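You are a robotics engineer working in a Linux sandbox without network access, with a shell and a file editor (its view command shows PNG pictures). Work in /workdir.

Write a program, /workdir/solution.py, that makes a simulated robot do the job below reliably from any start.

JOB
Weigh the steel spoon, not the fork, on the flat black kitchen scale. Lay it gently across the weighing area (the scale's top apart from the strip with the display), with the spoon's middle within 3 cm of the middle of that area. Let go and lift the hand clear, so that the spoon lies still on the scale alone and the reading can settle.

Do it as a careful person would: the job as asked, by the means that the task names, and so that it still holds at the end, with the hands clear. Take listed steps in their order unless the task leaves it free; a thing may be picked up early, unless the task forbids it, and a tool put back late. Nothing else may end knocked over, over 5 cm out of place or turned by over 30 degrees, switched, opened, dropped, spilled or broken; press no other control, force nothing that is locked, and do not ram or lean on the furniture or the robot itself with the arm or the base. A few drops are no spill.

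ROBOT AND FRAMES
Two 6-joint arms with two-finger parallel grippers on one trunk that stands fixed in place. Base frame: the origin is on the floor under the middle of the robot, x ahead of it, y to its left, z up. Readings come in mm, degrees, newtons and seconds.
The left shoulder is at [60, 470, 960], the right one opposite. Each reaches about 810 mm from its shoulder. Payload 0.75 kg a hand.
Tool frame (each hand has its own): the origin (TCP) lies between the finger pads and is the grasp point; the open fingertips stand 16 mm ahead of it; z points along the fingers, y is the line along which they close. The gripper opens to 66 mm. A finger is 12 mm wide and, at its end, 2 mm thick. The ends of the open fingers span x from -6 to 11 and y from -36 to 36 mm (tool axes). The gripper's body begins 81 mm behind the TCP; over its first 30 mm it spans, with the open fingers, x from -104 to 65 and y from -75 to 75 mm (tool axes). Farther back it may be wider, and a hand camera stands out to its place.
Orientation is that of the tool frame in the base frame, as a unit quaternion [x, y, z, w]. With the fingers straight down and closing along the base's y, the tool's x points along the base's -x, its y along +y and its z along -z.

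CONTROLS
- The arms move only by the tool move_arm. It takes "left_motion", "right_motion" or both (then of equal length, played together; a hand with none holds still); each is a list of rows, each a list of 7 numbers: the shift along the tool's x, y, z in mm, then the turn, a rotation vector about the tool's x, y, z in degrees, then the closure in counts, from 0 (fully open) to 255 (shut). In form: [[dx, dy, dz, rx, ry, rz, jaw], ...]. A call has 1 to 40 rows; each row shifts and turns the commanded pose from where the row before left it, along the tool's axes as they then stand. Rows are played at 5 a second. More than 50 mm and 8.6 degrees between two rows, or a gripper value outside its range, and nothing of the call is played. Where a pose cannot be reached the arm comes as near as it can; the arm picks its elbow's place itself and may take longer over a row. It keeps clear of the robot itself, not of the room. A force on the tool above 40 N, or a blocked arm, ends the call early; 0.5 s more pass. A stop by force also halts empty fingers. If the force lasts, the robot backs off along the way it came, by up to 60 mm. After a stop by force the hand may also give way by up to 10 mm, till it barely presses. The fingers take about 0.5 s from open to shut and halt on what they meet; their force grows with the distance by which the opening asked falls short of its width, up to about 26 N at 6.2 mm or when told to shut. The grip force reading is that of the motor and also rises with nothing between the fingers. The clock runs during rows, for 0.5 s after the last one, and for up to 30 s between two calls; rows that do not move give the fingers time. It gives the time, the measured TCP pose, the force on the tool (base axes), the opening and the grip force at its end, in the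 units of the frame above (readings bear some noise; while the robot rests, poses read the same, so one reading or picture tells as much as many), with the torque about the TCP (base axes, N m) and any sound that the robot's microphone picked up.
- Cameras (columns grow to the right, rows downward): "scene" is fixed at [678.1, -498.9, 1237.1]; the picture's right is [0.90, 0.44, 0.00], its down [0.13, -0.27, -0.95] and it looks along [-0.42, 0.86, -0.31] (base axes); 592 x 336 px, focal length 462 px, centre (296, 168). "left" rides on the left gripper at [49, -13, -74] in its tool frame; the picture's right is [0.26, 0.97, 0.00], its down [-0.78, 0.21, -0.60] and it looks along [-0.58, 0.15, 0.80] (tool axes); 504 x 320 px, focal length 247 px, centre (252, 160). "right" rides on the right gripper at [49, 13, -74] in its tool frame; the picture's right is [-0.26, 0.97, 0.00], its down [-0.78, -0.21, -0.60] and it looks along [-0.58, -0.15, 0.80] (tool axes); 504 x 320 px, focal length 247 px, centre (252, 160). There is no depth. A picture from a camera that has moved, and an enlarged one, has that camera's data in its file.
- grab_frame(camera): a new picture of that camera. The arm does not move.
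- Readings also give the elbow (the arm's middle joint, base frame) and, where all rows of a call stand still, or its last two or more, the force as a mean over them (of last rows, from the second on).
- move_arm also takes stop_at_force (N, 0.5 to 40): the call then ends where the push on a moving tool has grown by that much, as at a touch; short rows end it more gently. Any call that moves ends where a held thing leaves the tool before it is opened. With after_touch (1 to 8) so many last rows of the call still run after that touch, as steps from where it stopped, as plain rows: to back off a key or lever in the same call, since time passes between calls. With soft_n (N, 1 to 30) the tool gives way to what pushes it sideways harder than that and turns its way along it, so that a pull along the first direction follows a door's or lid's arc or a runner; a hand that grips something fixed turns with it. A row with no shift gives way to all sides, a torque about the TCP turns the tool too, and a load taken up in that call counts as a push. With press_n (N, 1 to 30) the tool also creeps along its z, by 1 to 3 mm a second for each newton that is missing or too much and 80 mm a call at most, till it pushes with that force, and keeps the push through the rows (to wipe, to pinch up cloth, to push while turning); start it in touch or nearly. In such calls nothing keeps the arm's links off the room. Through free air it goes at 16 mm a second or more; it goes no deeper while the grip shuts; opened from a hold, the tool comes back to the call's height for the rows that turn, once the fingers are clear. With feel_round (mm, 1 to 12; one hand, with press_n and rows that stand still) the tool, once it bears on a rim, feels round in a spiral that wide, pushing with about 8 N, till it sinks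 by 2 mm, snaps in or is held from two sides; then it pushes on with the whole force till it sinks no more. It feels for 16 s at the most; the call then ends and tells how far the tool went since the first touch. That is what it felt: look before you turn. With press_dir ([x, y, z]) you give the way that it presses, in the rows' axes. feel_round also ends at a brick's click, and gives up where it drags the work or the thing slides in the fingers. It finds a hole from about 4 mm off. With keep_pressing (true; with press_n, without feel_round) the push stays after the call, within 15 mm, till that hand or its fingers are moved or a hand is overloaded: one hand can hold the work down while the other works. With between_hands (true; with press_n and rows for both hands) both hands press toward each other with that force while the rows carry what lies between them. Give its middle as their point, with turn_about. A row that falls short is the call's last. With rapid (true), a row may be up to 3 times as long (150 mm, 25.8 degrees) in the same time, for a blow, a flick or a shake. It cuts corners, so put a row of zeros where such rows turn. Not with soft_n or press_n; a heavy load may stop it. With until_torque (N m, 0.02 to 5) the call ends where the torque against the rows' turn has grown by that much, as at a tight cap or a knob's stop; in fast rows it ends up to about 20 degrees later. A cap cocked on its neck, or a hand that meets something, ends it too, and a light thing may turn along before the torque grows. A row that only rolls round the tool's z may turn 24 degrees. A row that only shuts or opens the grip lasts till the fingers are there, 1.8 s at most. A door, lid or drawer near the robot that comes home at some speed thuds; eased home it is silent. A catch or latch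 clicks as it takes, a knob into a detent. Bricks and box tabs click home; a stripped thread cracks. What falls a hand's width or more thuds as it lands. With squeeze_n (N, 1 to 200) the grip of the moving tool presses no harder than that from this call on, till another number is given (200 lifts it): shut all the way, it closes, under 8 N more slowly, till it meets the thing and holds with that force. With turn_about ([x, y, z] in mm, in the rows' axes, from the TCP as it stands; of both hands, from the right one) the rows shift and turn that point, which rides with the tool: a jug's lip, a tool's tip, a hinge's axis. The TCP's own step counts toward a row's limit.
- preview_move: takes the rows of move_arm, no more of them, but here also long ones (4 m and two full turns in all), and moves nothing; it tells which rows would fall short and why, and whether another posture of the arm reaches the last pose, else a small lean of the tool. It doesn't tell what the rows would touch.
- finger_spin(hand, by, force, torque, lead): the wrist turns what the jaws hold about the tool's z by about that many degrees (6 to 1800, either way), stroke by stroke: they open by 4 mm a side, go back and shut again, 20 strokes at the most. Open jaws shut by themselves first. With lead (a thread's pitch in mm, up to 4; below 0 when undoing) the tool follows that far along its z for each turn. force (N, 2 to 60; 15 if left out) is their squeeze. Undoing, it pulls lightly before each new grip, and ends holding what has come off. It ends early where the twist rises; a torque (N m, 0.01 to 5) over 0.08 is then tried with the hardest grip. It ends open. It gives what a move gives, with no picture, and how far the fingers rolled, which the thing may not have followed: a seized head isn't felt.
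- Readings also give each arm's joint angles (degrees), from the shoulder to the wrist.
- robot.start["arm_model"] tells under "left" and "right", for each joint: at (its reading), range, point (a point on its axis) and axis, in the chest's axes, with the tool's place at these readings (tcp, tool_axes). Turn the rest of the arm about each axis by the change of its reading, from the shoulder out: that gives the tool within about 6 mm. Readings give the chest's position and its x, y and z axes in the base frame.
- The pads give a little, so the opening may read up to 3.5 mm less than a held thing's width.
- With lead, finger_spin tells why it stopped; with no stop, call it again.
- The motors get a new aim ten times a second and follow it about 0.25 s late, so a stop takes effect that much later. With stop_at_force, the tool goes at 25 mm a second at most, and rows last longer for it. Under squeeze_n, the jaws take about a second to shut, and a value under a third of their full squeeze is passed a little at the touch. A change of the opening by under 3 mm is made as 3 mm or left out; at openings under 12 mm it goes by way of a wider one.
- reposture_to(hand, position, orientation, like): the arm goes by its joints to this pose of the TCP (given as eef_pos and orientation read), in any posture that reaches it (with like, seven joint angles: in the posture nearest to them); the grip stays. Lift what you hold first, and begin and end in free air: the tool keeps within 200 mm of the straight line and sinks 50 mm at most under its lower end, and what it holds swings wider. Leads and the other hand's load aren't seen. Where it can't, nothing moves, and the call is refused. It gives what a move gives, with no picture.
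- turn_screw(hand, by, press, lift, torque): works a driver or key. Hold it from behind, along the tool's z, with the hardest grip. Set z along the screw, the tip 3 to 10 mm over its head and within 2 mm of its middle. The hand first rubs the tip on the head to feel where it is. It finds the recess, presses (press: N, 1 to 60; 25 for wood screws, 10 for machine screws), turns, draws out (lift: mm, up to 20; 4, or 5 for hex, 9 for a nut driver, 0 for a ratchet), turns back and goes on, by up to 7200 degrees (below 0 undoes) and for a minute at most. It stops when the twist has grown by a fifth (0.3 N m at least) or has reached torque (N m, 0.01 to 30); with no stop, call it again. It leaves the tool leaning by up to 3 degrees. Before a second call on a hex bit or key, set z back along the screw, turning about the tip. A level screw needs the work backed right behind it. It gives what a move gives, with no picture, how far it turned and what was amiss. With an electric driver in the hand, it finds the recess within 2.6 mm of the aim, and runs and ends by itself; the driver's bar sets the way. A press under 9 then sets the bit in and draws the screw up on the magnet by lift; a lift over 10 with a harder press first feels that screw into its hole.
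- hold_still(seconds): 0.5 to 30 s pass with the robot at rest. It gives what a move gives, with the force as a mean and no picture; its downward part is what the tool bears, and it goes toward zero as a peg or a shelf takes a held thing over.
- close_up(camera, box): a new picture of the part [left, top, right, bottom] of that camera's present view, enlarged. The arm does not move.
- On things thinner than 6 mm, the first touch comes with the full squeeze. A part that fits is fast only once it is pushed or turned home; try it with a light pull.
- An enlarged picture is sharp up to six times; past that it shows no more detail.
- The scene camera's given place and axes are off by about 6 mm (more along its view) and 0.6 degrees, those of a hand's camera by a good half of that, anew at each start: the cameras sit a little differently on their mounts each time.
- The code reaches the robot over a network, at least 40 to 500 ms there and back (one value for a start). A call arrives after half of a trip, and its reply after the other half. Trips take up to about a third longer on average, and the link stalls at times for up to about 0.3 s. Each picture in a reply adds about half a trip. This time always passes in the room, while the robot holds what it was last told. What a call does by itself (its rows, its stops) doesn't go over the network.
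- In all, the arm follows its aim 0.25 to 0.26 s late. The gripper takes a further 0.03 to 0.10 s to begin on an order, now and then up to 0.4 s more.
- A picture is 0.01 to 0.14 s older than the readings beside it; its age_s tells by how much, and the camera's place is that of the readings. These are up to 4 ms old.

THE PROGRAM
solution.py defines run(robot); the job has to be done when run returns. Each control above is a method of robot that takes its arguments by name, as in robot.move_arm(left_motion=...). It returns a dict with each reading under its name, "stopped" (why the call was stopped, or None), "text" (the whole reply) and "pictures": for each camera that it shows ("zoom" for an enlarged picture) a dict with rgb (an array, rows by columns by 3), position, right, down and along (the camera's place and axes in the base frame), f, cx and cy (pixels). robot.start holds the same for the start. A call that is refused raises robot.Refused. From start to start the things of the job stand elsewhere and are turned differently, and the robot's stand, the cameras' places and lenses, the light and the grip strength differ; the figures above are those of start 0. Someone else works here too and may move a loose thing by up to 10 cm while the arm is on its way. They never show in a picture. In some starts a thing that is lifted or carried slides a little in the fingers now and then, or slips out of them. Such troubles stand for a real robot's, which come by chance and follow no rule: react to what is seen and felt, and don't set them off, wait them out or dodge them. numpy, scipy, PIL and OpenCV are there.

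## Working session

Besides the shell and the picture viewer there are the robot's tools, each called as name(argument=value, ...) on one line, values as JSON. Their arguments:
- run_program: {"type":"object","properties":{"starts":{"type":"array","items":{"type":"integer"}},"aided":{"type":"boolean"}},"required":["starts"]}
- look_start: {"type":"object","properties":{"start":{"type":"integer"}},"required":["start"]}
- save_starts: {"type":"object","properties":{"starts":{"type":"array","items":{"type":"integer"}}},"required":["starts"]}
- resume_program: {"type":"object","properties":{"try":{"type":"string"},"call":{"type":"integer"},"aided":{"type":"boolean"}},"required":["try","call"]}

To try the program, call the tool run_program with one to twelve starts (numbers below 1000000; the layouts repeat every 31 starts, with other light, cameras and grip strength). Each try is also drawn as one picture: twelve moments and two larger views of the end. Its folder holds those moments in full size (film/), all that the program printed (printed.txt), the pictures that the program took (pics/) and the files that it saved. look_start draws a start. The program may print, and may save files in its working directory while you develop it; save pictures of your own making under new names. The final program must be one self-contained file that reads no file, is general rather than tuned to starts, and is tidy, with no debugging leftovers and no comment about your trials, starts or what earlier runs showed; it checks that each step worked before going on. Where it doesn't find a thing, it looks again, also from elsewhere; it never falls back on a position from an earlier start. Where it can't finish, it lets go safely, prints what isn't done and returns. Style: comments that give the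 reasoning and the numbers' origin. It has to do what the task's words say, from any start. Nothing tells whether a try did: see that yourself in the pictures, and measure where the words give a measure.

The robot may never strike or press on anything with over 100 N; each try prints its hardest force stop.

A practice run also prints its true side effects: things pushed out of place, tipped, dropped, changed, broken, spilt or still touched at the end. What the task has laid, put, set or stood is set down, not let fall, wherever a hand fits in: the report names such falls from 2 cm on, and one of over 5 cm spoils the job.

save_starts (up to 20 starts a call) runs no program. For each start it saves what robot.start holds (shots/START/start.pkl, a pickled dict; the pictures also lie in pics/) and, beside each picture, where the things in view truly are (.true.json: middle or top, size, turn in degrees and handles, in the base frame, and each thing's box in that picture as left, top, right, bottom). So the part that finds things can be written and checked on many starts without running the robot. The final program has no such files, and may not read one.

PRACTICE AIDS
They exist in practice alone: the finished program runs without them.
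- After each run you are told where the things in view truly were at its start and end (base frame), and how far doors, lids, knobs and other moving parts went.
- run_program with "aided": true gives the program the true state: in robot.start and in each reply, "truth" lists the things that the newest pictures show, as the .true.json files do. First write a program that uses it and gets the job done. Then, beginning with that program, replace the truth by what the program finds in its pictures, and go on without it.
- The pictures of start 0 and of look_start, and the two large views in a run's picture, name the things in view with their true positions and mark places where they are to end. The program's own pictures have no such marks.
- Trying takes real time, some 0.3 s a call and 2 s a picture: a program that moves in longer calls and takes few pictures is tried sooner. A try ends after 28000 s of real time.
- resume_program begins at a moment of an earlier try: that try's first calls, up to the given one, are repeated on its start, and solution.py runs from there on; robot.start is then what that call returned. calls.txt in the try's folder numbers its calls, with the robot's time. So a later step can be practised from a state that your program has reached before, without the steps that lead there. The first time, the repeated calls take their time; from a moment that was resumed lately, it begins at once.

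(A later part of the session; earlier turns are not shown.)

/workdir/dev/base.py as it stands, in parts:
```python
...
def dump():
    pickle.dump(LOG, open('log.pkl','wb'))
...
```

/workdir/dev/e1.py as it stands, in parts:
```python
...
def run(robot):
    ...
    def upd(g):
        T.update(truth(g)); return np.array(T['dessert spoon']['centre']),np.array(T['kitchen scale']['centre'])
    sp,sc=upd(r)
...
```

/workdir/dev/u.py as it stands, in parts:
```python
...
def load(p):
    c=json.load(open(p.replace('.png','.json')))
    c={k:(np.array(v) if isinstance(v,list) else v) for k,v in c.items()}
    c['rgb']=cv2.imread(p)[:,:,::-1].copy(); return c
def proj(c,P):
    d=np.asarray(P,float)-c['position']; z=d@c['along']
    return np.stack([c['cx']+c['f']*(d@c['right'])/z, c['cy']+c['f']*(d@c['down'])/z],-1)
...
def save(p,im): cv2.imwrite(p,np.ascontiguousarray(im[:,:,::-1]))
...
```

View /workdir/dev/m.png

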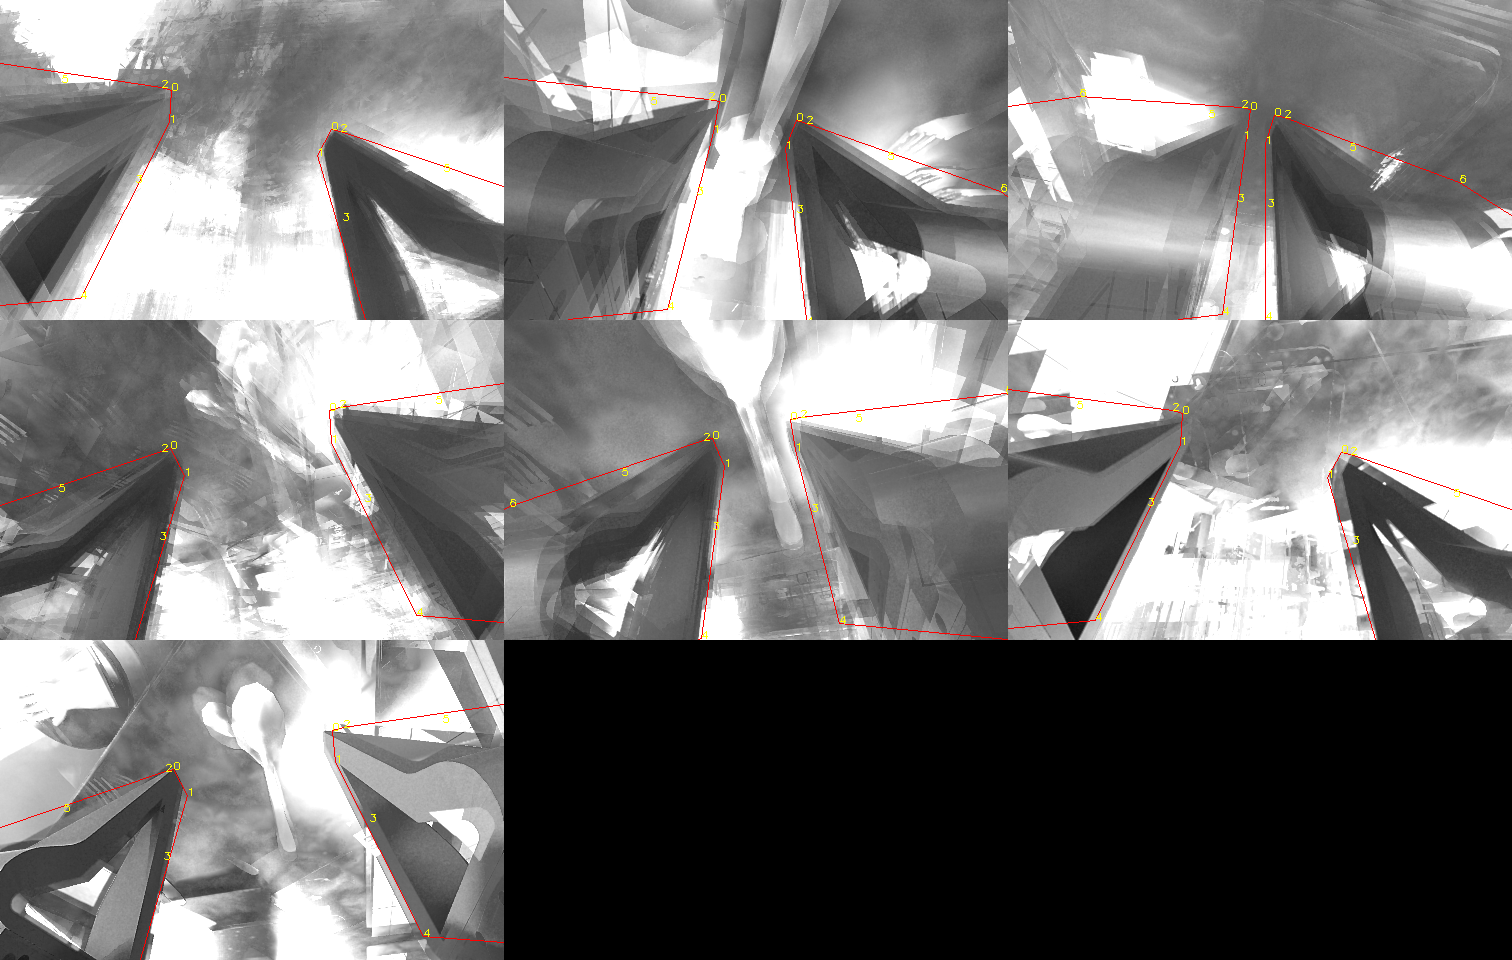

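```bash
cd /workdir; cat > dev/p1_head.py <<'E'
"""Weigh the steel spoon on the kitchen scale."""
from dataclasses import dataclass

import cv2
import numpy as np
from scipy.spatial.transform import Rotation

UP = np.array([0.0, 0.0, 1.0])
WORKTOP = 900.0
SCALE_HEIGHT = 18.0
E
cat > dev/p2_vision.py <<'E'


def about(axis, degrees):
    return Rotation.from_euler(axis, degrees, degrees=True).as_matrix()


def wrap(degrees):
    return (degrees + 180.0) % 360.0 - 180.0


def direction(yaw):
    return np.array([np.cos(np.radians(yaw)), np.sin(np.radians(yaw)), 0.0])


class Outline:
    def __init__(self, parts, spacing, stretch):
        points, tangents, labels = [], [], []
        for label, lines in enumerate(parts):
            for line in lines:
                line = np.array(line, float)
                run = np.r_[0, np.cumsum(np.linalg.norm(np.diff(line, axis=0), axis=1))]
                count = max(1, round(run[-1] / spacing))
                for s in (np.arange(count) + 0.5) * run[-1] / count:
                    i = np.searchsorted(run, s) - 1
                    tangent = (line[i + 1] - line[i]) / (run[i + 1] - run[i])
                    points.append(line[i] + (s - run[i]) * tangent)
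                    tangents.append(tangent)
                    labels.append(label)
        self.points, self.tangents = np.array(points), np.array(tangents)
        self.labels = np.array(labels)
        self.parts = [self.labels == label for label in range(len(parts))]
        self.stretch = stretch


def both_sides(profile):
    left = np.array(profile, float)
    return [[left], [left * [1, -1, 1]]]


SPOON_HANDLE = [(-92, 0, 3), (-92, 3, 3), (-87, 8, 3), (-67, 9, 4.5), (-15, 5.2, 9), (23, 3.9, 12), (33, 4.9, 10)]
SPOON_BOWL = [(33, 4.9, 10), (37.6, 10, 10), (43, 14.5, 10), (54, 19, 10), (67, 19.5, 10), (81, 14, 10), (92, 5, 10), (92, 0, 10)]
FORK_HANDLE = [(-94.5, 0, 3), (-94.5, 3, 3), (-89.5, 8, 3), (-69, 9, 4.5), (-15, 5.2, 9), (20, 4, 12), (32, 4.9, 9)]
FORK_HEAD = [(32, 4.9, 9), (45, 12, 4), (57, 12.5, 3), (75, 12, 5), (94.5, 10, 11)]
SPOON = Outline(both_sides(SPOON_HANDLE) + both_sides(SPOON_BOWL), 3.0, (0.9, 1.0, 1.1))
FORK = Outline(both_sides(FORK_HANDLE) + both_sides(FORK_HEAD), 3.0, (0.9, 1.0, 1.1))
DISPLAY = Outline([[[(-12, -28, 0), (-12, 28, 0)]], [[(12, -28, 0), (12, 28, 0)]],
                   [[(-10, -30, 0), (10, -30, 0)]], [[(-10, 30, 0), (10, 30, 0)]]], 2.0, (0.92, 1.0, 1.08))
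FINGER = np.array([(7, 0, 17), (-7, 0, 17), (7, 3, 17), (-14, 0, -55), (20, 34, -35), (18, 45, -55), (-14, 45, -60)], float)


@dataclass
class Sighting:
    middle: np.ndarray
    yaw: float
    tilt: np.ndarray
    slope: float
    support: np.ndarray
    seen: np.ndarray


class View:
    def __init__(self, picture, hand=None):
        self.origin = np.array(picture["position"], float)
        self.axes = np.array([picture["right"], picture["down"], picture["along"]], float)
        self.focal = picture["f"]
        self.centre = np.array([picture["cx"], picture["cy"]]) - 0.5
        self.image = np.sqrt(np.asarray(picture["rgb"], np.float32) + 8.0)
        rows, cols = self.image.shape[:2]
        self.clear = np.zeros((rows, cols), np.uint8)
        self.clear[3:-3, 3:-3] = 1
        self.pivot, self.tilt_sd = self.origin, 0.7
        if hand is not None:
            position, axes, opening = hand
            self.pivot, self.tilt_sd = position, 3.5
            for side in (1, -1):
                corners = position + ((FINGER + [0, opening / 2, 0]) * [1, side, 1]) @ axes.T
                hull = cv2.convexHull(self.project(corners).astype(np.int32))
                cv2.fillConvexPoly(self.clear, hull, 0)
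                cv2.polylines(self.clear, [hull], True, 0, int(0.04 * self.focal))
        smooth = cv2.GaussianBlur(self.image, (0, 0), 0.7)
        self.dx = cv2.Scharr(smooth, -1, 1, 0) / 32
        self.dy = cv2.Scharr(smooth, -1, 0, 1) / 32
        size = np.sqrt((self.dx ** 2 + self.dy ** 2).sum(2))
        self.grain = max(float(np.median(size[self.clear > 0])), 0.03)

    def project(self, points):
        local = (points - self.origin) @ self.axes.T
        return self.centre + self.focal * local[..., :2] / np.maximum(local[..., 2:], 1.0)

    @staticmethod
    def sample(image, pixels):
        pixels = np.clip(pixels, -1e4, 1e4).astype(np.float32)
        flat = pixels.reshape(len(pixels), -1, 2)
        values = cv2.remap(image, flat[..., 0], flat[..., 1], cv2.INTER_LINEAR)
        return values.reshape(pixels.shape[:-1] + image.shape[2:])

    def place(self, points, state):
        x, y, z, yaw, slope, tilt_x, tilt_y = state
        world = points @ (about("z", yaw) @ about("y", -slope)).T + [x, y, z]
        return self.pivot + (world - self.pivot) @ about("xy", [tilt_x, tilt_y]).T

    def candidates(self, outline, low, high, z, count, yaws=np.arange(0, 360, 4.0)):
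        cell, bins, margin = 2.0, 12, 110
        level = z + outline.points[:, 2].mean()
        xs, ys = (np.arange(low[i] - margin, high[i] + margin, cell / 2) for i in (0, 1))
        xs, ys = xs[:len(xs) // 2 * 2], ys[:len(ys) // 2 * 2]
        grid = np.stack(np.broadcast_arrays(xs[:, None], ys[None], level), -1)
        pixels = self.project(grid)
        clear = self.sample(self.clear, pixels) > 0
        if not clear.any():
            return []
        dx, dy = self.sample(self.dx, pixels), self.sample(self.dy, pixels)
        along_x, along_y = np.gradient(pixels.astype(np.float32), axis=(0, 1))
        gx = dx * along_x[..., :1] + dy * along_x[..., 1:]
        gy = dx * along_y[..., :1] + dy * along_y[..., 1:]
        cos2, sin2, power, sharp = (cv2.GaussianBlur(a.sum(2), (0, 0), 1.0) for a in (
            gx * gx - gy * gy, 2 * gx * gy, gx * gx + gy * gy, dx * dx + dy * dy))
        weight = sharp / (sharp + (2.5 * self.grain) ** 2) / (power + 1e-9)
        maps = []
        for k in range(bins):
            angle = 2 * np.pi * k / bins
            agree = (cos2 * np.float32(np.cos(angle)) + sin2 * np.float32(np.sin(angle))) * weight
            response = np.clip(agree * 1.6 - 0.4, 0, 1) * clear
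            response = cv2.GaussianBlur(cv2.dilate(response, np.ones((3, 3))), (0, 0), 1.2)
            maps.append(np.ascontiguousarray(np.where(clear, response, np.float32(0.25))[::2, ::2]))
        ray = grid[clear].mean(0) if max(np.subtract(high, low)) > 150 else np.r_[np.add(low, high) / 2, level]
        ray = ray - self.origin
        pad = int(margin / cell)
        rows, cols = maps[0].shape[0] - 2 * pad, maps[0].shape[1] - 2 * pad
        best, best_yaw = np.zeros((rows, cols), np.float32), np.zeros((rows, cols))
        for yaw in yaws:
            turn = about("z", yaw)
            tangents = outline.tangents @ turn.T
            normal_bin = np.round((np.arctan2(tangents[:, 1], tangents[:, 0]) / np.pi + 0.5) * bins).astype(int) % bins
            for stretch in outline.stretch:
                points = (outline.points * [stretch, stretch, 1]) @ turn.T
                flat = points[:, :2] - (points[:, 2:] + z - level) * ray[:2] / ray[2]
                cells = np.clip(np.round(flat / cell).astype(int), -pad, pad) + pad
                score = np.ones((rows, cols), np.float32)
                for part in outline.parts:
                    total = np.zeros((rows, cols), np.float32)
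                    members = np.flatnonzero(part)[::2]
                    for i in members:
                        total += maps[normal_bin[i]][cells[i, 0]:cells[i, 0] + rows, cells[i, 1]:cells[i, 1] + cols]
                    score *= total / len(members) + 0.05
                best_yaw[score > best] = yaw
                best = np.maximum(best, score)
        found = []
        for _ in range(count):
            i, j = np.unravel_index(np.argmax(best), best.shape)
            found.append((low[0] + i * cell, low[1] + j * cell, best_yaw[i, j]))
            cv2.circle(best, (int(j), int(i)), 6, 0, -1)
        return found

    def edges(self, outline, state, reach):
        pixels = self.project(self.place(outline.points, state))
        tangent = self.project(self.place(outline.points + outline.tangents, state)) - pixels
        zoom = np.linalg.norm(tangent, axis=1, keepdims=True) + 1e-9
        tangent = tangent / zoom
        normal = tangent[:, ::-1] * [1, -1]
        offsets = np.linspace(-reach, reach, 2 * int(np.ceil(2 * reach)) + 1)
        spread = np.clip(zoom * 2.0, 1.5, 5.0) * np.linspace(-1, 1, 5)
        spots = (pixels[:, None, None] + offsets[None, :, None, None] * normal[:, None, None]
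                 + spread[:, None, :, None] * tangent[:, None, None])
        dx, dy = (self.sample(d, spots).mean(2) for d in (self.dx, self.dy))
        across = np.linalg.norm(dx * normal[:, None, :1] + dy * normal[:, None, 1:], axis=2)
        along = np.linalg.norm(dx * tangent[:, None, :1] + dy * tangent[:, None, 1:], axis=2)
        strength = np.maximum(across - along, 0) / self.grain
        peak = np.zeros(across.shape, bool)
        peak[:, 1:-1] = (across[:, 1:-1] >= across[:, :-2]) & (across[:, 1:-1] > across[:, 2:])
        strength *= peak * (self.sample(self.clear, spots[:, :, 2]) > 0)
        pick = np.argmax(strength / (strength + 4) * np.exp(-(offsets / reach) ** 2), axis=1)
        visible = self.sample(self.clear, pixels) > 0
        return pixels + offsets[pick, None] * normal, normal, strength[np.arange(len(pick)), pick] * visible, visible

    def fit(self, outline, x, y, z, yaw, z_sd=6.0, slope_sd=2.0, tilt=(0.0, 0.0), tilt_sd=None):
        state = np.array([x, y, z, yaw, 0.0, *tilt])
        prior = state.copy()
        tilt_sd = tilt_sd or self.tilt_sd
        prior_sd = np.array([100, 100, z_sd, 50, slope_sd, tilt_sd, tilt_sd])
        per_mm = self.focal / np.linalg.norm(state[:3] - self.origin)
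        for reach_mm in (7, 5, 4, 3, 2, 1.5):
            reach = max(reach_mm * per_mm, 2.5)
            targets, normal, strength, _ = self.edges(outline, state, reach)
            trust = strength ** 2 / (strength ** 2 + 4)

            def misses(s):
                return ((self.project(self.place(outline.points, s)) - targets) * normal).sum(1)

            for _ in range(3):
                miss = misses(state)
                slopes = np.stack([(misses(state + 0.1 * e) - miss) / 0.1 for e in np.eye(7)], 1)
                weight = trust / (1 + (miss / (0.35 * reach)) ** 2) / (0.6 * reach) ** 2
                state = state - np.linalg.solve(slopes.T @ (slopes * weight[:, None]) + np.diag(prior_sd ** -2.0),
                                                slopes.T @ (weight * miss) + (state - prior) / prior_sd ** 2)
        _, _, strength, visible = self.edges(outline, state, max(1.2 * per_mm, 2.0))
        support = np.array([(strength[part] > 1.5).sum() / max(visible[part].sum(), 1) for part in outline.parts])
        seen = np.array([visible[part].mean() for part in outline.parts])
        sighting = Sighting(state[:3], wrap(state[3]), state[5:], state[4], support, seen)
        sighting.state = state
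        return sighting
E
cat > dev/data.py <<'E'
import sys; sys.path.insert(0,'dev')
from u import *
def hand_of(r,h): return np.array(r[h+'_eef_pos']),Rot.from_quat(r[h+'_orientation']).as_matrix(),r[h+'_opening']
def items(pattern='runs/006_*',starts=False):
    for d in sorted(glob.glob(pattern)):
        if not os.path.exists(d+'/log.pkl'): continue
        T={}
        for i,e in enumerate(pickle.load(open(d+'/log.pkl','rb'))):
            if 'pic' in e:
                T=dict(T); T.update({t['name']:t for t in e.get('truth') or []})
                yield f"{d[5:]}:{i}:{e['h'][0]}{e['tag']}",e['pic'],(hand_of(e['r'],e['h']) if e['h']!='scene' else None),T
def shots(cams=('scene','left','right')):
    for d in sorted(glob.glob('shots/*'),key=lambda s:int(s[6:])):
        r=pickle.load(open(d+'/start.pkl','rb')); T={}
        for c in ('scene','left','right'): T.update({t['name']:t for t in json.load(open(f'{d}/pics/000_{c}.true.json'))['things']})
        for c in cams: yield f'{d}:{c}',r['pictures'][c],(hand_of(r,c) if c!='scene' else None),T
def mod(*parts):
    import types
    m=types.ModuleType('sol'); sys.modules['sol']=m
    exec(compile(''.join(open(f'dev/{p}.py').read() for p in (parts or ('p1_head','p2_vision'))),'sol','exec'),m.__dict__); return m
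def draw(v,pic,o,s,col=(255,0,0),mag=3,size=(330,250)):
    uv=v.project(v.place(o.points,s.state)); c=(uv.min(0)+uv.max(0))/2
    mag=min(mag,0.9*min(np.array(size)/(np.ptp(uv,axis=0)+1)))
    M=np.array([[mag,0,size[0]/2-mag*c[0]],[0,mag,size[1]/2-mag*c[1]]])
    im=cv2.warpAffine((255*(pic['rgb']/255.)**0.7).astype(np.uint8),M,size)
    for q in uv*mag+M[:,2]: cv2.circle(im,(int(round(q[0])),int(round(q[1]))),1,col,-1)
    return im
def sheet(ims,C=6,path='dev/m.png'):
    ims=list(ims)
    while len(ims)%C: ims.append(ims[0]*0)
    save(path,np.vstack([np.hstack(ims[i:i+C]) for i in range(0,len(ims),C)]))
E
cat > dev/t1.py <<'E'
from data import *
import time
S=mod(); ims=[]
for name,pic,hand,T in items():
    if not any(k in name for k in('look','hover')): continue
    v=S.View(pic,hand); c=np.array(T['dessert spoon']['centre'])
    t=time.time()
    C=v.candidates(S.SPOON,c[:2]-60,c[:2]+60,900,3)
    F=[v.fit(S.SPOON,x,y,900,a) for x,y,a in C]
    k=int(np.argmax([f.support.sum() for f in F])); f=F[k]
    print(name[4:],k,'err',(f.middle-c+[0,0,6]).round(1),round(f.yaw+90,1),'tilt',f.tilt.round(1),round(f.slope,1),'sup',f.support,'seen',f.seen.round(1),round(v.grain,2),round(time.time()-t,1))
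    im=draw(v,pic,S.SPOON,f); cv2.putText(im,name[4:],(2,12),0,0.45,(255,255,0)); ims.append(im)
sheet(ims[:24])
E
python3 dev/t1.py
```

```text
start1:3:llook 0 err [-3.1  0.8 -1.4] 0.6 tilt [-1.9  0.5] 0.9 sup [1. 1. 1. 1.] seen [1. 1. 1. 1.] 0.13 0.1
start1:4:lhover70 0 err [2.5 4.6 2.4] 1.0 tilt [-3.2  1. ] 1.0 sup [1. 1. 1. 1.] seen [0.3 0.3 1.  1. ] 0.13 0.1
start1:5:lhover30 0 err [3.8 2.8 1.9] 1.2 tilt [-2.7  1.8] 0.9 sup [1. 1. 1. 1.] seen [0.5 0.5 0.8 0.9] 0.1 0.1
start1:7:rlook 0 err [-0.9  8.   5.7] 1.7 tilt [0.4 0. ] 0.7 sup [1. 1. 1. 1.] seen [1. 1. 1. 1.] 0.15 0.1
start1:8:rhover70 1 err [1.3 5.6 2.7] 2.2 tilt [1. 1.] 0.0 sup [1.   0.86 0.96 0.88] seen [1. 1. 1. 1.] 0.13 0.1
start1:9:rhover30 0 err [ 3.   8.1 -0.4] 2.2 tilt [1.1 2.4] -0.4 sup [0.91 1.   0.93 1.  ] seen [1.  1.  0.6 0.4] 0.1 0.1
start11:3:llook 0 err [ 0.  16.3 -2.6] 1.8 tilt [-0.9 -1.8] 0.6 sup [1. 1. 1. 1.] seen [1. 1. 1. 1.] 0.1 0.1
start11:4:lhover70 0 err [ 0.3 11.8  0.7] 1.7 tilt [-1.4 -1.5] 0.5 sup [1.   1.   0.96 1.  ] seen [0.5 0.5 1.  1. ] 0.08 0.1
start11:5:lhover30 0 err [1.9 9.7 1.2] 2.1 tilt [-0.2 -0.8] -0.0 sup [1. 1. 1. 1.] seen [0.9 0.9 1.  1. ] 0.08 0.1
start11:7:rlook 0 err [ 1.1 -3.6  3. ] -1.0 tilt [-2.   1.7] 0.8 sup [1.   1.   1.   0.93] seen [1.  1.  1.  0.6] 0.17 0.1
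start11:8:rhover70 0 err [ 1.1 -8.8  2.6] -0.2 tilt [-1.   1.8] 0.6 sup [1.   0.95 1.   0.9 ] seen [1.  1.  0.9 0.8] 0.17 0.1
start11:9:rhover30 0 err [ 0.5 -5.9 -3.4] 0.0 tilt [0.2 1.2] -0.1 sup [0.95 1.   1.   1.  ] seen [1.  1.  0.4 0.2] 0.15 0.1
start14:3:llook 0 err [-9.2 -2.2 -3.4] 0.7 tilt [-1.3 -1. ] 0.9 sup [1. 1. 1. 1.] seen [1. 1. 1. 1.] 0.17 0.1
start14:4:lhover70 0 err [-5.2  0.8 -0.2] 0.9 tilt [-1.9  0.7] 0.6 sup [1.   1.   1.   0.88] seen [0.6 0.6 1.  1. ] 0.16 0.1
start14:5:lhover30 0 err [-5.9 -0.6 -2.2] 1.1 tilt [-2.2 -0.5] 0.7 sup [1. 1. 1. 1.] seen [0.5 0.5 1.  0.3] 0.14 0.1
start14:7:rlook 0 err [-5.9  3.2  4.1] 0.7 tilt [-0.2 -2.8] 0.9 sup [1. 1. 1. 1.] seen [1. 1. 1. 1.] 0.16 0.1
start14:8:rhover70 0 err [ 2.3  4.8 -2.7] 1.0 tilt [-0.8 -1.1] -0.1 sup [1. 1. 1. 1.] seen [1.  1.  0.6 0.4] 0.17 0.1
start14:9:rhover30 0 err [ 1.5  5.7 -4.1] 1.1 tilt [-0.3 -0.7] -0.1 sup [1.   0.98 1.   0.71] seen [1.  1.  0.5 0.3] 0.14 0.1
start2:3:llook 0 err [-2.5 -1.8 -1.3] -0.1 tilt [-0.9 -0.6] 0.6 sup [1. 1. 1. 1.] seen [1. 1. 1. 1.] 0.12 0.1
start2:4:lhover70 0 err [1.8 2.5 0.9] -0.3 tilt [-2.1  0.7] 0.7 sup [1. 1. 1. 1.] seen [0.4 0.4 1.  1. ] 0.12 0.1
start2:5:lhover30 0 err [ 2.6  0.5 -0.4] -0.2 tilt [-2.   0.7] 0.6 sup [1. 1. 1. 1.] seen [0.5 0.5 1.  0.8] 0.11 0.1
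start2:7:rlook 0 err [-4.5  3.   4.6] 5.4 tilt [-2.2 -0.1] 1.3 sup [1. 1. 1. 1.] seen [1. 1. 1. 1.] 0.15 0.1
start2:8:rhover70 1 err [-3.3 -2.9  3. ] 6.0 tilt [-1.8  1.8] 0.9 sup [1.   0.93 0.92 0.86] seen [1.  1.  1.  0.9] 0.14 0.1
start2:9:rhover30 0 err [ 1.  -0.2  0.4] 6.8 tilt [0.7 1.8] -0.3 sup [0.82 1.   1.   1.  ] seen [1.  0.7 0.5 0.2] 0.12 0.1
start21:3:llook 0 err [3.7 1.3 0.3] 0.9 tilt [-0.3 -1.9] 0.0 sup [0.98 1.   0.96 1.  ] seen [1. 1. 1. 1.] 0.15 0.1
start21:5:rlook 0 err [-0.1  7.5  0.9] -0.1 tilt [-0.9  1. ] 0.4 sup [1. 1. 1. 1.] seen [1. 1. 1. 1.] 0.15 0.1
start21:6:rhover70 0 err [ 2.9  2.4 -3.4] 0.3 tilt [0.1 1.7] -0.5 sup [1.   0.98 0.92 0.79] seen [1. 1. 1. 1.] 0.14 0.1
start21:7:rhover30 0 err [ 3.4  3.4 -9. ] 0.4 tilt [1.  2.8] -0.6 sup [1. 1. 1. 1.] seen [1.  1.  0.5 0.3] 0.1 0.1
start23:3:llook 1 err [3.5 3.6 2.7] 0.7 tilt [-3.2 -0.4] 0.3 sup [0.98 1.   0.62 1.  ] seen [1. 1. 1. 1.] 0.13 0.1
start23:5:rlook 0 err [5.1 7.4 1.6] 0.7 tilt [-1.2  0.4] 0.7 sup [1. 1. 1. 1.] seen [1. 1. 1. 1.] 0.14 0.1
start29:3:llook 0 err [-1.5  5.6 -2.7] -2.3 tilt [0.5 2.5] 0.6 sup [0.98 1.   0.75 1.  ] seen [1. 1. 1. 1.] 0.14 0.1
start29:5:rlook 0 err [-3.2  2.7  2.5] 0.0 tilt [0.3 2.7] 0.1 sup [1. 1. 1. 1.] seen [1. 1. 1. 1.] 0.15 0.1
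start29:6:rhover70 0 err [-1.5 -1.   1.4] -0.2 tilt [1.3 2.3] -0.3 sup [0.93 0.89 1.   0.88] seen [1. 1. 1. 1.] 0.14 0.1
start29:7:rhover30 0 err [ 0.6 -0.3 -3.3] -0.3 tilt [1.9 2.9] -0.7 sup [0.93 0.98 1.   1.  ] seen [1.  1.  0.5 0.3] 0.12 0.1
start5:3:llook 0 err [-7.4  9.6 -4.2] 1.5 tilt [0.6 1.2] 0.5 sup [1. 1. 1. 1.] seen [1. 1. 1. 1.] 0.12 0.1
start5:4:lhover70 1 err [ 0.2 14.1 -2.6] 1.1 tilt [-1.1  3.3] 0.3 sup [1. 1. 1. 1.] seen [0.3 0.3 1.  1. ] 0.11 0.1
start5:5:lhover30 0 err [ 1.5 12.2 -4.4] 1.1 tilt [-1.6  3.1] 0.4 sup [1. 1. 1. 1.] seen [0.4 0.4 1.  0.6] 0.1 0.2
start5:7:rlook 0 err [10.  -2.6  3.1] -2.4 tilt [-3.6 -2.4] 1.6 sup [1. 1. 1. 1.] seen [1. 1. 1. 1.] 0.19 0.1
start5:8:rhover70 0 err [11.5 -3.1 -5.3] -0.9 tilt [-4.2 -0.1] 0.8 sup [1.   0.93 1.   0.94] seen [1.  1.  0.8 0.7] 0.19 0.1
start5:9:rhover30 1 err [ 5.7  1.3 -9.5] -0.1 tilt [-3.1 -1.2] 0.7 sup [1.   0.98 1.   1.  ] seen [1.  1.  0.4 0.3] 0.17 0.1
start6:3:llook 0 err [15.5  3.6 -4.9] -4.3 tilt [2.3 1.2] -0.1 sup [0.91 0.91 1.   1.  ] seen [1. 1. 1. 1.] 0.15 0.1
start6:4:lhover70 0 err [ 10.4   0.9 -10.2] -4.7 tilt [ 1.5 -0.2] -0.5 sup [1. 1. 1. 1.] seen [0.6 0.5 1.  1. ] 0.14 0.1
start6:5:lhover30 0 err [ 10.   -1.2 -12.1] -5.5 tilt [ 0.9 -0.3] -0.6 sup [1. 1. 1. 1.] seen [0.5 0.5 1.  1. ] 0.13 0.1
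start6:7:rlook 0 err [ 4.9 -9.9  0.5] 0.0 tilt [-3.8  0.9] 1.3 sup [1. 1. 1. 1.] seen [1. 1. 1. 1.] 0.13 0.1
start6:8:rhover70 0 err [ 6.9 -9.5 -5.4] 1.2 tilt [-3.   2.7] 0.4 sup [1.   0.95 1.   0.83] seen [1.  1.  0.7 0.5] 0.11 0.1
start6:9:rhover30 0 err [ 7.3 -8.2 -8.1] 1.3 tilt [-2.1  3.4] 0.6 sup [0.95 1.   1.   1.  ] seen [1.  1.  0.2 0.1] 0.1 0.1
start7:3:llook 0 err [ 1.3 -3.9 -3. ] -1.2 tilt [-0.2  1.7] 0.8 sup [1. 1. 1. 1.] seen [1. 1. 1. 1.] 0.13 0.1
start7:5:rlook 0 err [ 6.7 14.6  0.8] -1.3 tilt [1.1 2.1] -0.2 sup [1. 1. 1. 1.] seen [1. 1. 1. 1.] 0.19 0.1
start7:6:rhover70 2 err [ 0.7 13.4 -4.4] -0.8 tilt [1.4 0.5] -1.1 sup [1.   0.95 1.   0.92] seen [1. 1. 1. 1.] 0.16 0.1
start7:7:rhover30 0 err [-1.3 13.7 -9.7] -0.9 tilt [2.3 0. ] -1.2 sup [1.   1.   0.87 1.  ] seen [1.  1.  0.6 0.5] 0.14 0.1
```

View /workdir/dev/m.png

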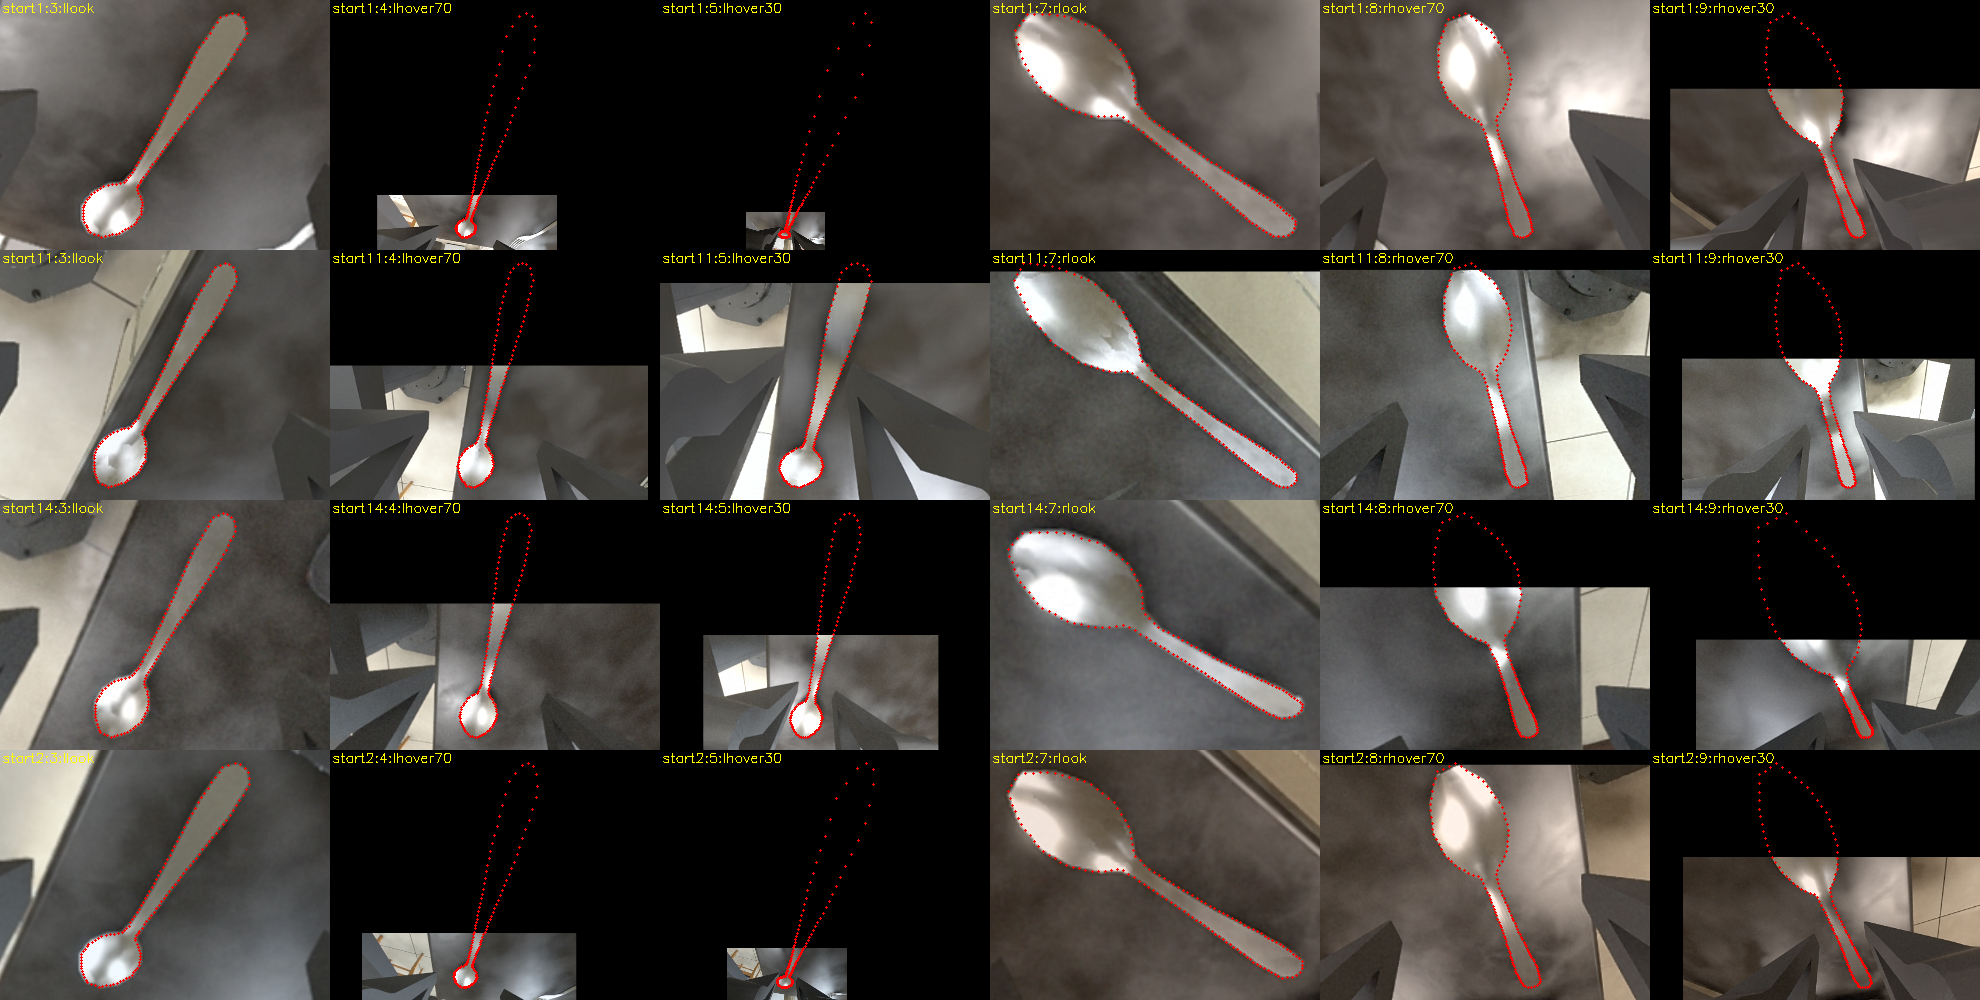

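```bash
cd /workdir; cat > dev/t2.py <<'E'
from data import *
from scipy.optimize import least_squares
from scipy.sparse import lil_matrix
S=mod()
def refine(key,H,B,L,tags):
    K=np.array(H+B[1:],float); nh=len(H)
    views=[]
    for name,pic,hand,T in items():
        if key not in T: continue
        v=S.View(pic,hand); c=np.array(T[key]['centre'])
        O=S.Outline(S.both_sides(K[:nh])+S.both_sides(K[nh-1:]),3.0,(0.9,1,1.1))
        C=v.candidates(O,c[:2]-35,c[:2]+35,900,3,yaws=np.arange(-102,-77,4.))
        if not C: continue
        F=[v.fit(O,x,y,900,a,slope_sd=0.01) for x,y,a in C]; f=max(F,key=lambda f:f.support.sum())
        if f.support.min()>0.75 and f.seen.min()>0.25: views.append([v,f.state])
    print(len(views))
    K0=K.copy()
    for it in range(4):
        O=S.Outline(S.both_sides(K[:nh])+S.both_sides(K[nh-1:]),3.0,(1,))
        # barycentric weights of each point on the knots
        Wt=np.zeros((len(O.points),len(K))); sg=np.where(O.labels%2==0,1,-1)
        for i,p in enumerate(O.points):
            q=p*[1,sg[i],1]; a=K[:-1]; d=K[1:]-a; t=np.clip(((q-a)*d).sum(1)/(d*d).sum(1),0,1); j=np.argmin(np.linalg.norm(a+t[:,None]*d-q,axis=1)); Wt[i,j]=1-t[j]; Wt[i,j+1]=t[j]
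        obs=[]
        for v,st in views:
            pm=v.focal/np.linalg.norm(st[:3]-v.origin)
            tg,n,s,vis=v.edges(O,st,max(2,1.5*pm)); obs.append((tg,n,s**2/(s**2+9)))
        nk=K.size; n=len(O.points)
        def res(x):
            k=x[:nk].reshape(-1,3); P=(Wt@k)*np.stack([sg*0+1,sg,sg*0+1],1); out=[]
            for i,((v,_),(tg,nn,w)) in enumerate(zip(views,obs)):
                st=x[nk+7*i:nk+7*i+7]
                out+= [((v.project(v.place(P,st))-tg)*nn).sum(1)*w,[(st[2]-900)/5,st[4]/0.01,st[5]/3,st[6]/3]]
            sd=np.ones_like(k)*[1.5,1,1.5]; sd[:2,0]=0.01; sd[-2:,0]=0.01; sd[0,1]=sd[-1,1]=0.01; sd[:2,2]=0.02
            out.append(((k-K0)/sd).ravel()); return np.concatenate(out)
        x0=np.concatenate([K.ravel()]+[s for _,s in views]); J=lil_matrix((len(res(x0)),len(x0))); J[:,:nk]=1
        for i in range(len(views)): J[i*(n+4):(i+1)*(n+4),nk+7*i:nk+7*i+7]=1
        o=least_squares(res,x0,jac_sparsity=J,loss='soft_l1',f_scale=0.7,max_nfev=25,x_scale='jac')
        K=o.x[:nk].reshape(-1,3)
        for i,w in enumerate(views): w[1]=o.x[nk+7*i:nk+7*i+7]
        print(o.cost,np.mean([w[1][2] for w in views]))
    print([tuple(float(x) for x in k.round(1)) for k in K])
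refine('dessert spoon',S.SPOON_HANDLE,S.SPOON_BOWL,92,0)
refine('fork',S.FORK_HANDLE,S.FORK_HEAD,94.5,0)
E
time python3 dev/t2.py
```

```text
51
208.69793805710074 897.5679321306958
165.34397041245072 897.644740005924
162.53652407935732 897.7407432208365
164.07371045581738 897.7005657670626
[(-92.0, -0.0, 3.0), (-92.0, 2.8, 3.0), (-87.2, 7.8, 2.9), (-67.7, 9.0, 4.5), (-18.5, 5.0, 10.3), (19.8, 3.7, 12.0), (31.6, 5.3, 9.6), (38.4, 12.0, 8.8), (42.5, 14.6, 8.7), (53.1, 19.1, 8.7), (67.2, 19.9, 8.9), (82.4, 14.7, 9.0), (92.0, 6.0, 9.5), (92.0, 0.0, 8.7)]
11
49.330033142849004 898.9681471424645
44.84524054398662 899.0443329210382
46.32411414189857 898.9040379910297
44.92082821340557 898.7968995129372
[(-94.5, 0.0, 3.0), (-94.5, 2.9, 3.0), (-89.3, 8.2, 2.7), (-69.2, 9.3, 4.6), (-15.4, 5.2, 10.3), (20.0, 4.1, 11.7), (31.2, 5.7, 10.0), (44.1, 12.0, 5.3), (57.0, 13.2, 2.6), (75.0, 12.0, 3.2), (94.5, 10.0, 9.5)]
real	0m24.751s
user	0m24.355s
sys	0m0.562s
```

```bash
cd /workdir; python3 - <<'E'
import re
s=open('dev/p2_vision.py').read()
s=re.sub(r'SPOON_HANDLE = .*','SPOON_HANDLE = [(-92, 0, 3), (-92, 2.8, 3), (-87, 7.8, 3), (-68, 9, 4.5), (-18.5, 5, 10.3), (20, 3.7, 12), (31.6, 5.3, 9.6)]',s)
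s=re.sub(r'SPOON_BOWL = .*','SPOON_BOWL = [(31.6, 5.3, 9.6), (38.4, 12, 9), (53, 19.1, 9), (67, 19.7, 9), (82.4, 14.7, 9), (92, 6, 9), (92, 0, 9)]',s)
s=re.sub(r'FORK_HANDLE = .*','FORK_HANDLE = [(-94.5, 0, 3), (-94.5, 2.9, 3), (-89.3, 8, 3), (-69, 9.2, 4.5), (-15.4, 5.2, 10.3), (20, 4, 12), (31, 5.7, 10)]',s)
s=re.sub(r'FORK_HEAD = .*','FORK_HEAD = [(31, 5.7, 10), (44, 12, 5.3), (57, 12.8, 2.6), (75, 12, 3.2), (94.5, 10, 9.5)]',s)
open('dev/p2_vision.py','w').write(s)
E
cat > dev/t3.py <<'E'
from data import *
import itertools,time
from multiprocessing import Pool
cv2.setNumThreads(1)
S=mod()
def one(a):
    name,pic,hand,T=a
    v=S.View(pic,hand); out=[]
    for key,O,z,off in (('dessert spoon',S.SPOON,900,[0,0]),('fork',S.FORK,900,[0,0]),('kitchen scale',S.DISPLAY,918,[-86,0])):
        if key not in T: continue
        c=np.array(T[key]['centre'][:2])+off
        C=v.candidates(O,(220,-300),(760,540),z,6,**({'yaws':np.arange(-90,90,6.)} if O is S.DISPLAY else {}))
        vis=(v.sample(v.clear,v.project(v.place(O.points,[*c,z,0 if O is S.DISPLAY else -90,0,0,0])))>0).mean()
        for k,(x,y,a) in enumerate(C):
            f=v.fit(O,x,y,z,a)
            dy=abs(S.wrap(f.yaw+(0 if O is S.DISPLAY else 90)))
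            ok=np.linalg.norm(f.middle[:2]-c)<(45 if O is not S.FORK else 30) and dy<15
            out.append(dict(name=name,key=key,k=k,ok=ok,sup=f.support,seen=f.seen,state=f.state,vis=vis,c=c,im=draw(v,pic,O,f,size=(200,150))))
    return out
if __name__=='__main__':
    t=time.time()
    with Pool(2) as p: R=sum(p.map(one,list(itertools.chain(shots(),items()))),[])
    pickle.dump(R,open('dev/t3.pkl','wb')); print(time.time()-t)
E
python3 dev/t3.py; cat > dev/t3b.py <<'E'
from data import *
R=pickle.load(open('dev/t3.pkl','rb')); ims=[]
for key in ('dessert spoon','fork','kitchen scale'):
  for scene in (True,False):
    Q=[r for r in R if r['key']==key and ('scene' in r['name'])==scene]
    q=lambda r: r['sup'].min()*(r['seen'].min()>0.25)
    names={r['name'] for r in Q if r['vis']>0.85}
    best={n:max([(q(r),-r['k']) for r in Q if r['name']==n and r['ok']]+[(0,0)]) for n in names}
    print(key,'scene' if scene else 'hand',len(names),'true low:',[(n[-22:],round(float(b[0]),2)) for n,b in sorted(best.items(),key=lambda x:x[1])[:6]],'ranks',np.bincount([-b[1] for b in best.values()]))
    F=sorted([r for r in Q if not r['ok']],key=q,reverse=True)[:10]
    print('   false high:',[round(float(q(r)),2) for r in F])
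    for r in F:
        im=r['im'].copy(); cv2.putText(im,f"{r['name'][-18:]} {q(r):.2f}",(2,12),0,0.4,(255,255,0)); ims.append(im)
sheet(ims,10)
E
python3 dev/t3b.py
```

```text
186.96396374702454
dessert spoon scene 40 true low: [('shots/9:scene', 0.0), ('shots/24:scene', 0.0), ('shots/21:scene', 0.0), ('shots/23:scene', 0.0), ('shots/8:scene', 0.0), ('shots/15:scene', 0.0)] ranks [31  3  2  3  0  1]
   false high: [1.0, 0.96, 0.96, 0.95, 0.92, 0.92, 0.92, 0.92, 0.92, 0.92]
dessert spoon hand 41 true low: [('006_start1:1:lsurvey', 0.0), ('006_start23:1:lsurvey', 0.72), ('006_start29:3:llook', 0.72), ('006_start23:3:llook', 0.72), ('006_start21:6:rhover70', 0.76), ('shots/22:right', 0.77)] ranks [37  2  0  0  1  1]
   false high: [0.98, 0.95, 0.92, 0.88, 0.86, 0.86, 0.86, 0.84, 0.84, 0.83]
fork scene 36 true low: [('shots/22:scene', 0.0), ('shots/39:scene', 0.0), ('shots/9:scene', 0.0), ('shots/24:scene', 0.0), ('shots/21:scene', 0.0), ('shots/1:scene', 0.0)] ranks [30  2  3  1]
   false high: [1.0, 1.0, 1.0, 0.98, 0.98, 0.95, 0.95, 0.95, 0.95, 0.95]
fork hand 26 true low: [('shots/10:right', 0.0), ('shots/21:right', 0.0), ('006_start6:1:lsurvey', 0.0), ('006_start23:1:lsurvey', 0.0), ('006_start23:3:llook', 0.0), ('shots/33:right', 0.0)] ranks [21  3  0  1  0  1]
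   false high: [0.95, 0.95, 0.93, 0.91, 0.91, 0.91, 0.91, 0.91, 0.91, 0.91]
kitchen scale scene 40 true low: [('shots/17:scene', 0.6), ('shots/8:scene', 0.7), ('shots/39:scene', 0.9), ('shots/9:scene', 0.9), ('shots/21:scene', 0.9), ('shots/23:scene', 0.9)] ranks [40]
   false high: [1.0, 1.0, 1.0, 1.0, 1.0, 1.0, 0.96, 0.96, 0.96, 0.93]
kitchen scale hand 72 true low: [('006_start2:7:rlook', 0.0), ('006_start29:0:lsurvey', 0.0), ('006_start5:0:lsurvey', 0.0), ('006_start2:6:lcarry', 0.0), ('006_start2:9:rhover30', 0.0), ('006_start7:6:rhover70', 0.6)] ranks [69  0  0  1  1  1]
   false high: [1.0, 1.0, 1.0, 1.0, 1.0, 1.0, 1.0, 0.96, 0.96, 0.93]
```

View /workdir/dev/m.png

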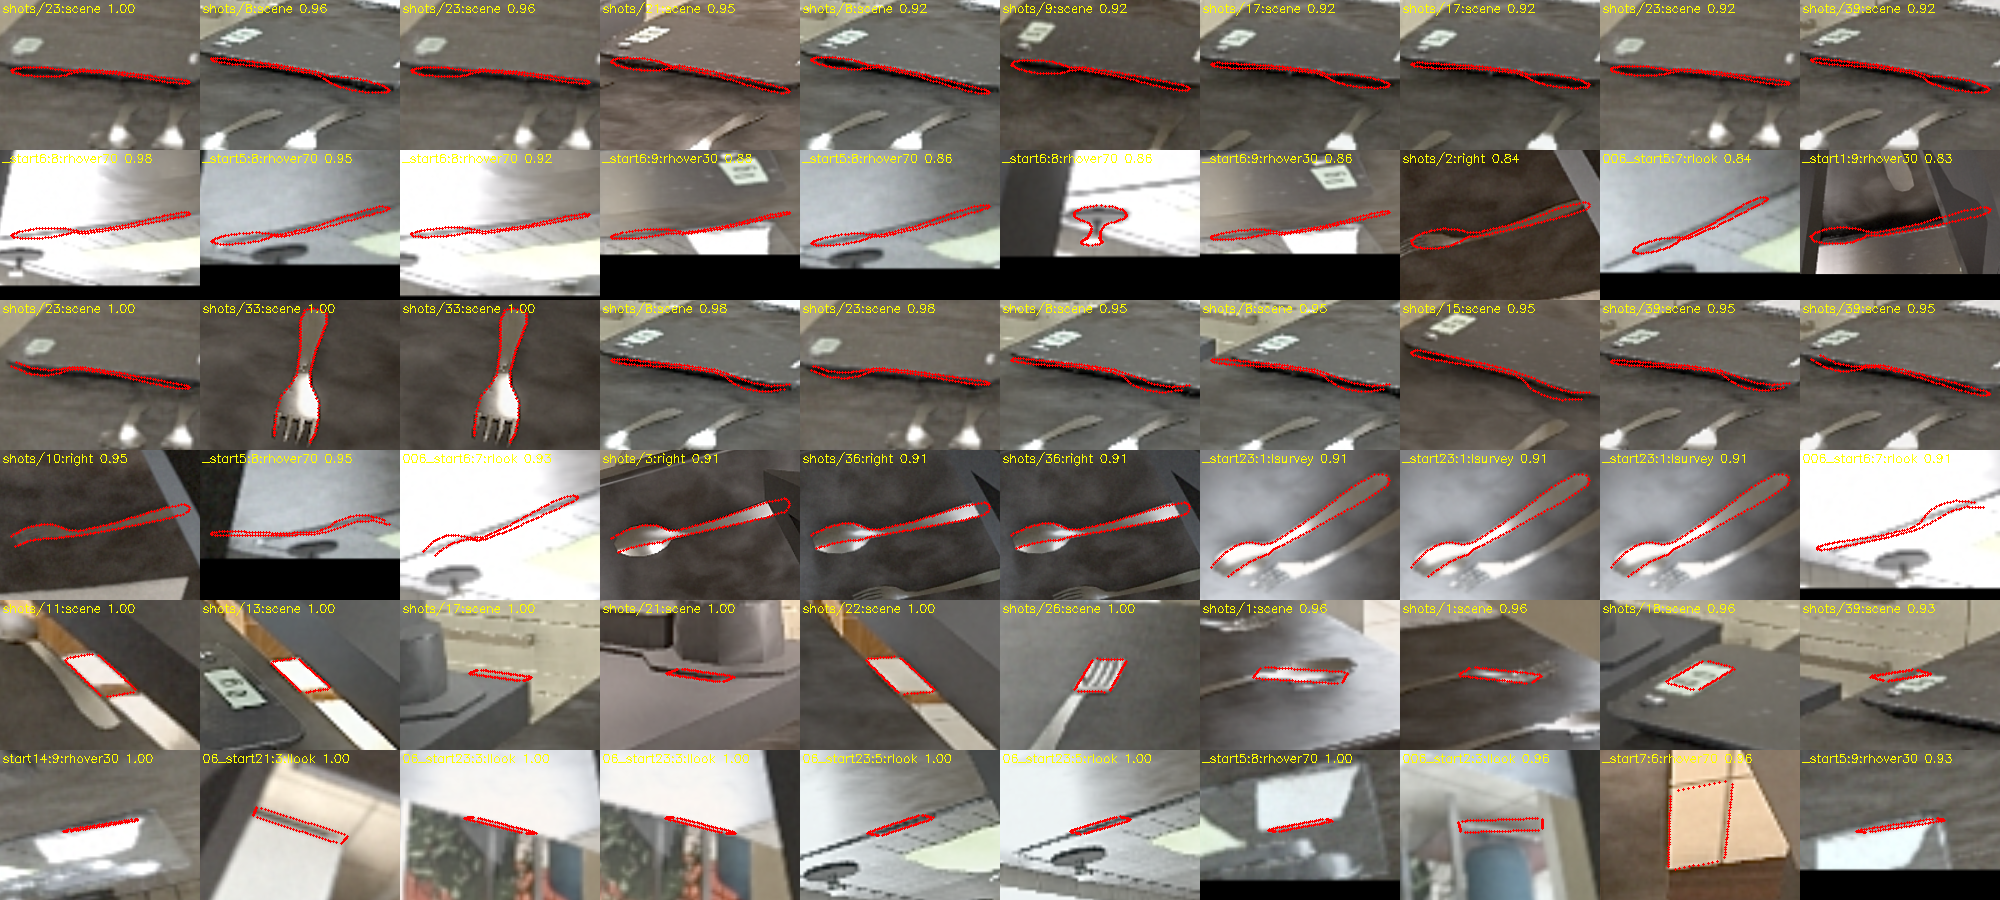

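```bash
cd /workdir; cat > dev/t4.py <<'E'
from data import *
S=mod(); L=pickle.load(open('runs/005_start0/log.pkl','rb')); ims=[]; last=None
for e in L:
    r=e['r']
    if 'left_eef_pos' in r: last=r
    if 'left' in r['pictures']:
        h=hand_of(last,'left'); pic=r['pictures']['left']; v=S.View(pic,h); v.clear[3:-3,200:290]=1
        tip=h[0]+16*h[1][:,2]
        if tip[2]>960: continue
        z=900 if h[2]>20 else tip[2]
        f=v.fit(S.SPOON,tip[0],tip[1]+3,z,-90,slope_sd=6,tilt_sd=0.01,z_sd=5)
        print(h[0],h[2],'mid-tip',f.middle-tip,'yaw',round(f.yaw,1),'slope',round(f.slope,1),f.support,f.seen)
        ims.append(draw(v,pic,S.SPOON,f))
E
python3 dev/t4.py
```

```text
[466.5  40.6 955.8] 40.0 mid-tip [ -2.84   2.24 -50.29] yaw -89.6 slope -2.2 [1. 1. 1. 1.] [0.49 0.47 1.   1.  ]
[467.6  38.7 914.9] 38.9 mid-tip [2.22 4.14 3.57] yaw -89.3 slope -6.6 [0.23 0.46 0.24 0.56] [0.7  0.65 1.   1.  ]
[467.2  38.7 914.7] 11.6 mid-tip [-2.12  1.63 -9.25] yaw -91.4 slope -1.9 [1.   1.   1.   0.23] [0.63 0.6  1.   0.52]
[465.2  39.4 948.6] 11.6 mid-tip [-2.91 15.39 -2.25] yaw -91.5 slope 5.5 [0.64 1.   0.44 0.56] [0.51 0.49 1.   0.36]
[472.5 291.8 953.4] 11.4 mid-tip [-3.02 21.97 -0.23] yaw -90.8 slope 7.0 [0.43 1.   0.6  0.56] [0.49 0.44 1.   0.36]
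[485.4 265.6 952.8] 11.3 mid-tip [-2.88 23.87  1.18] yaw -91.2 slope 9.0 [0.45 0.89 0.76 0.14] [0.47 0.44 1.   0.28]
```

```bash
cd /workdir; python3 - <<'E'
from PIL import Image
import glob
fs=sorted(glob.glob('runs/005_start0/pics/*_zoom.png'))
W=Image.new('RGB',(400*5,420))
for i,k in enumerate([4,5,6,7,8]): W.paste(Image.open(fs[k]).crop((300,100,460,268)).resize((400,420),Image.BICUBIC),(i*400,0))
W.save('dev/m.png')
E
```

```text
(no output)
```

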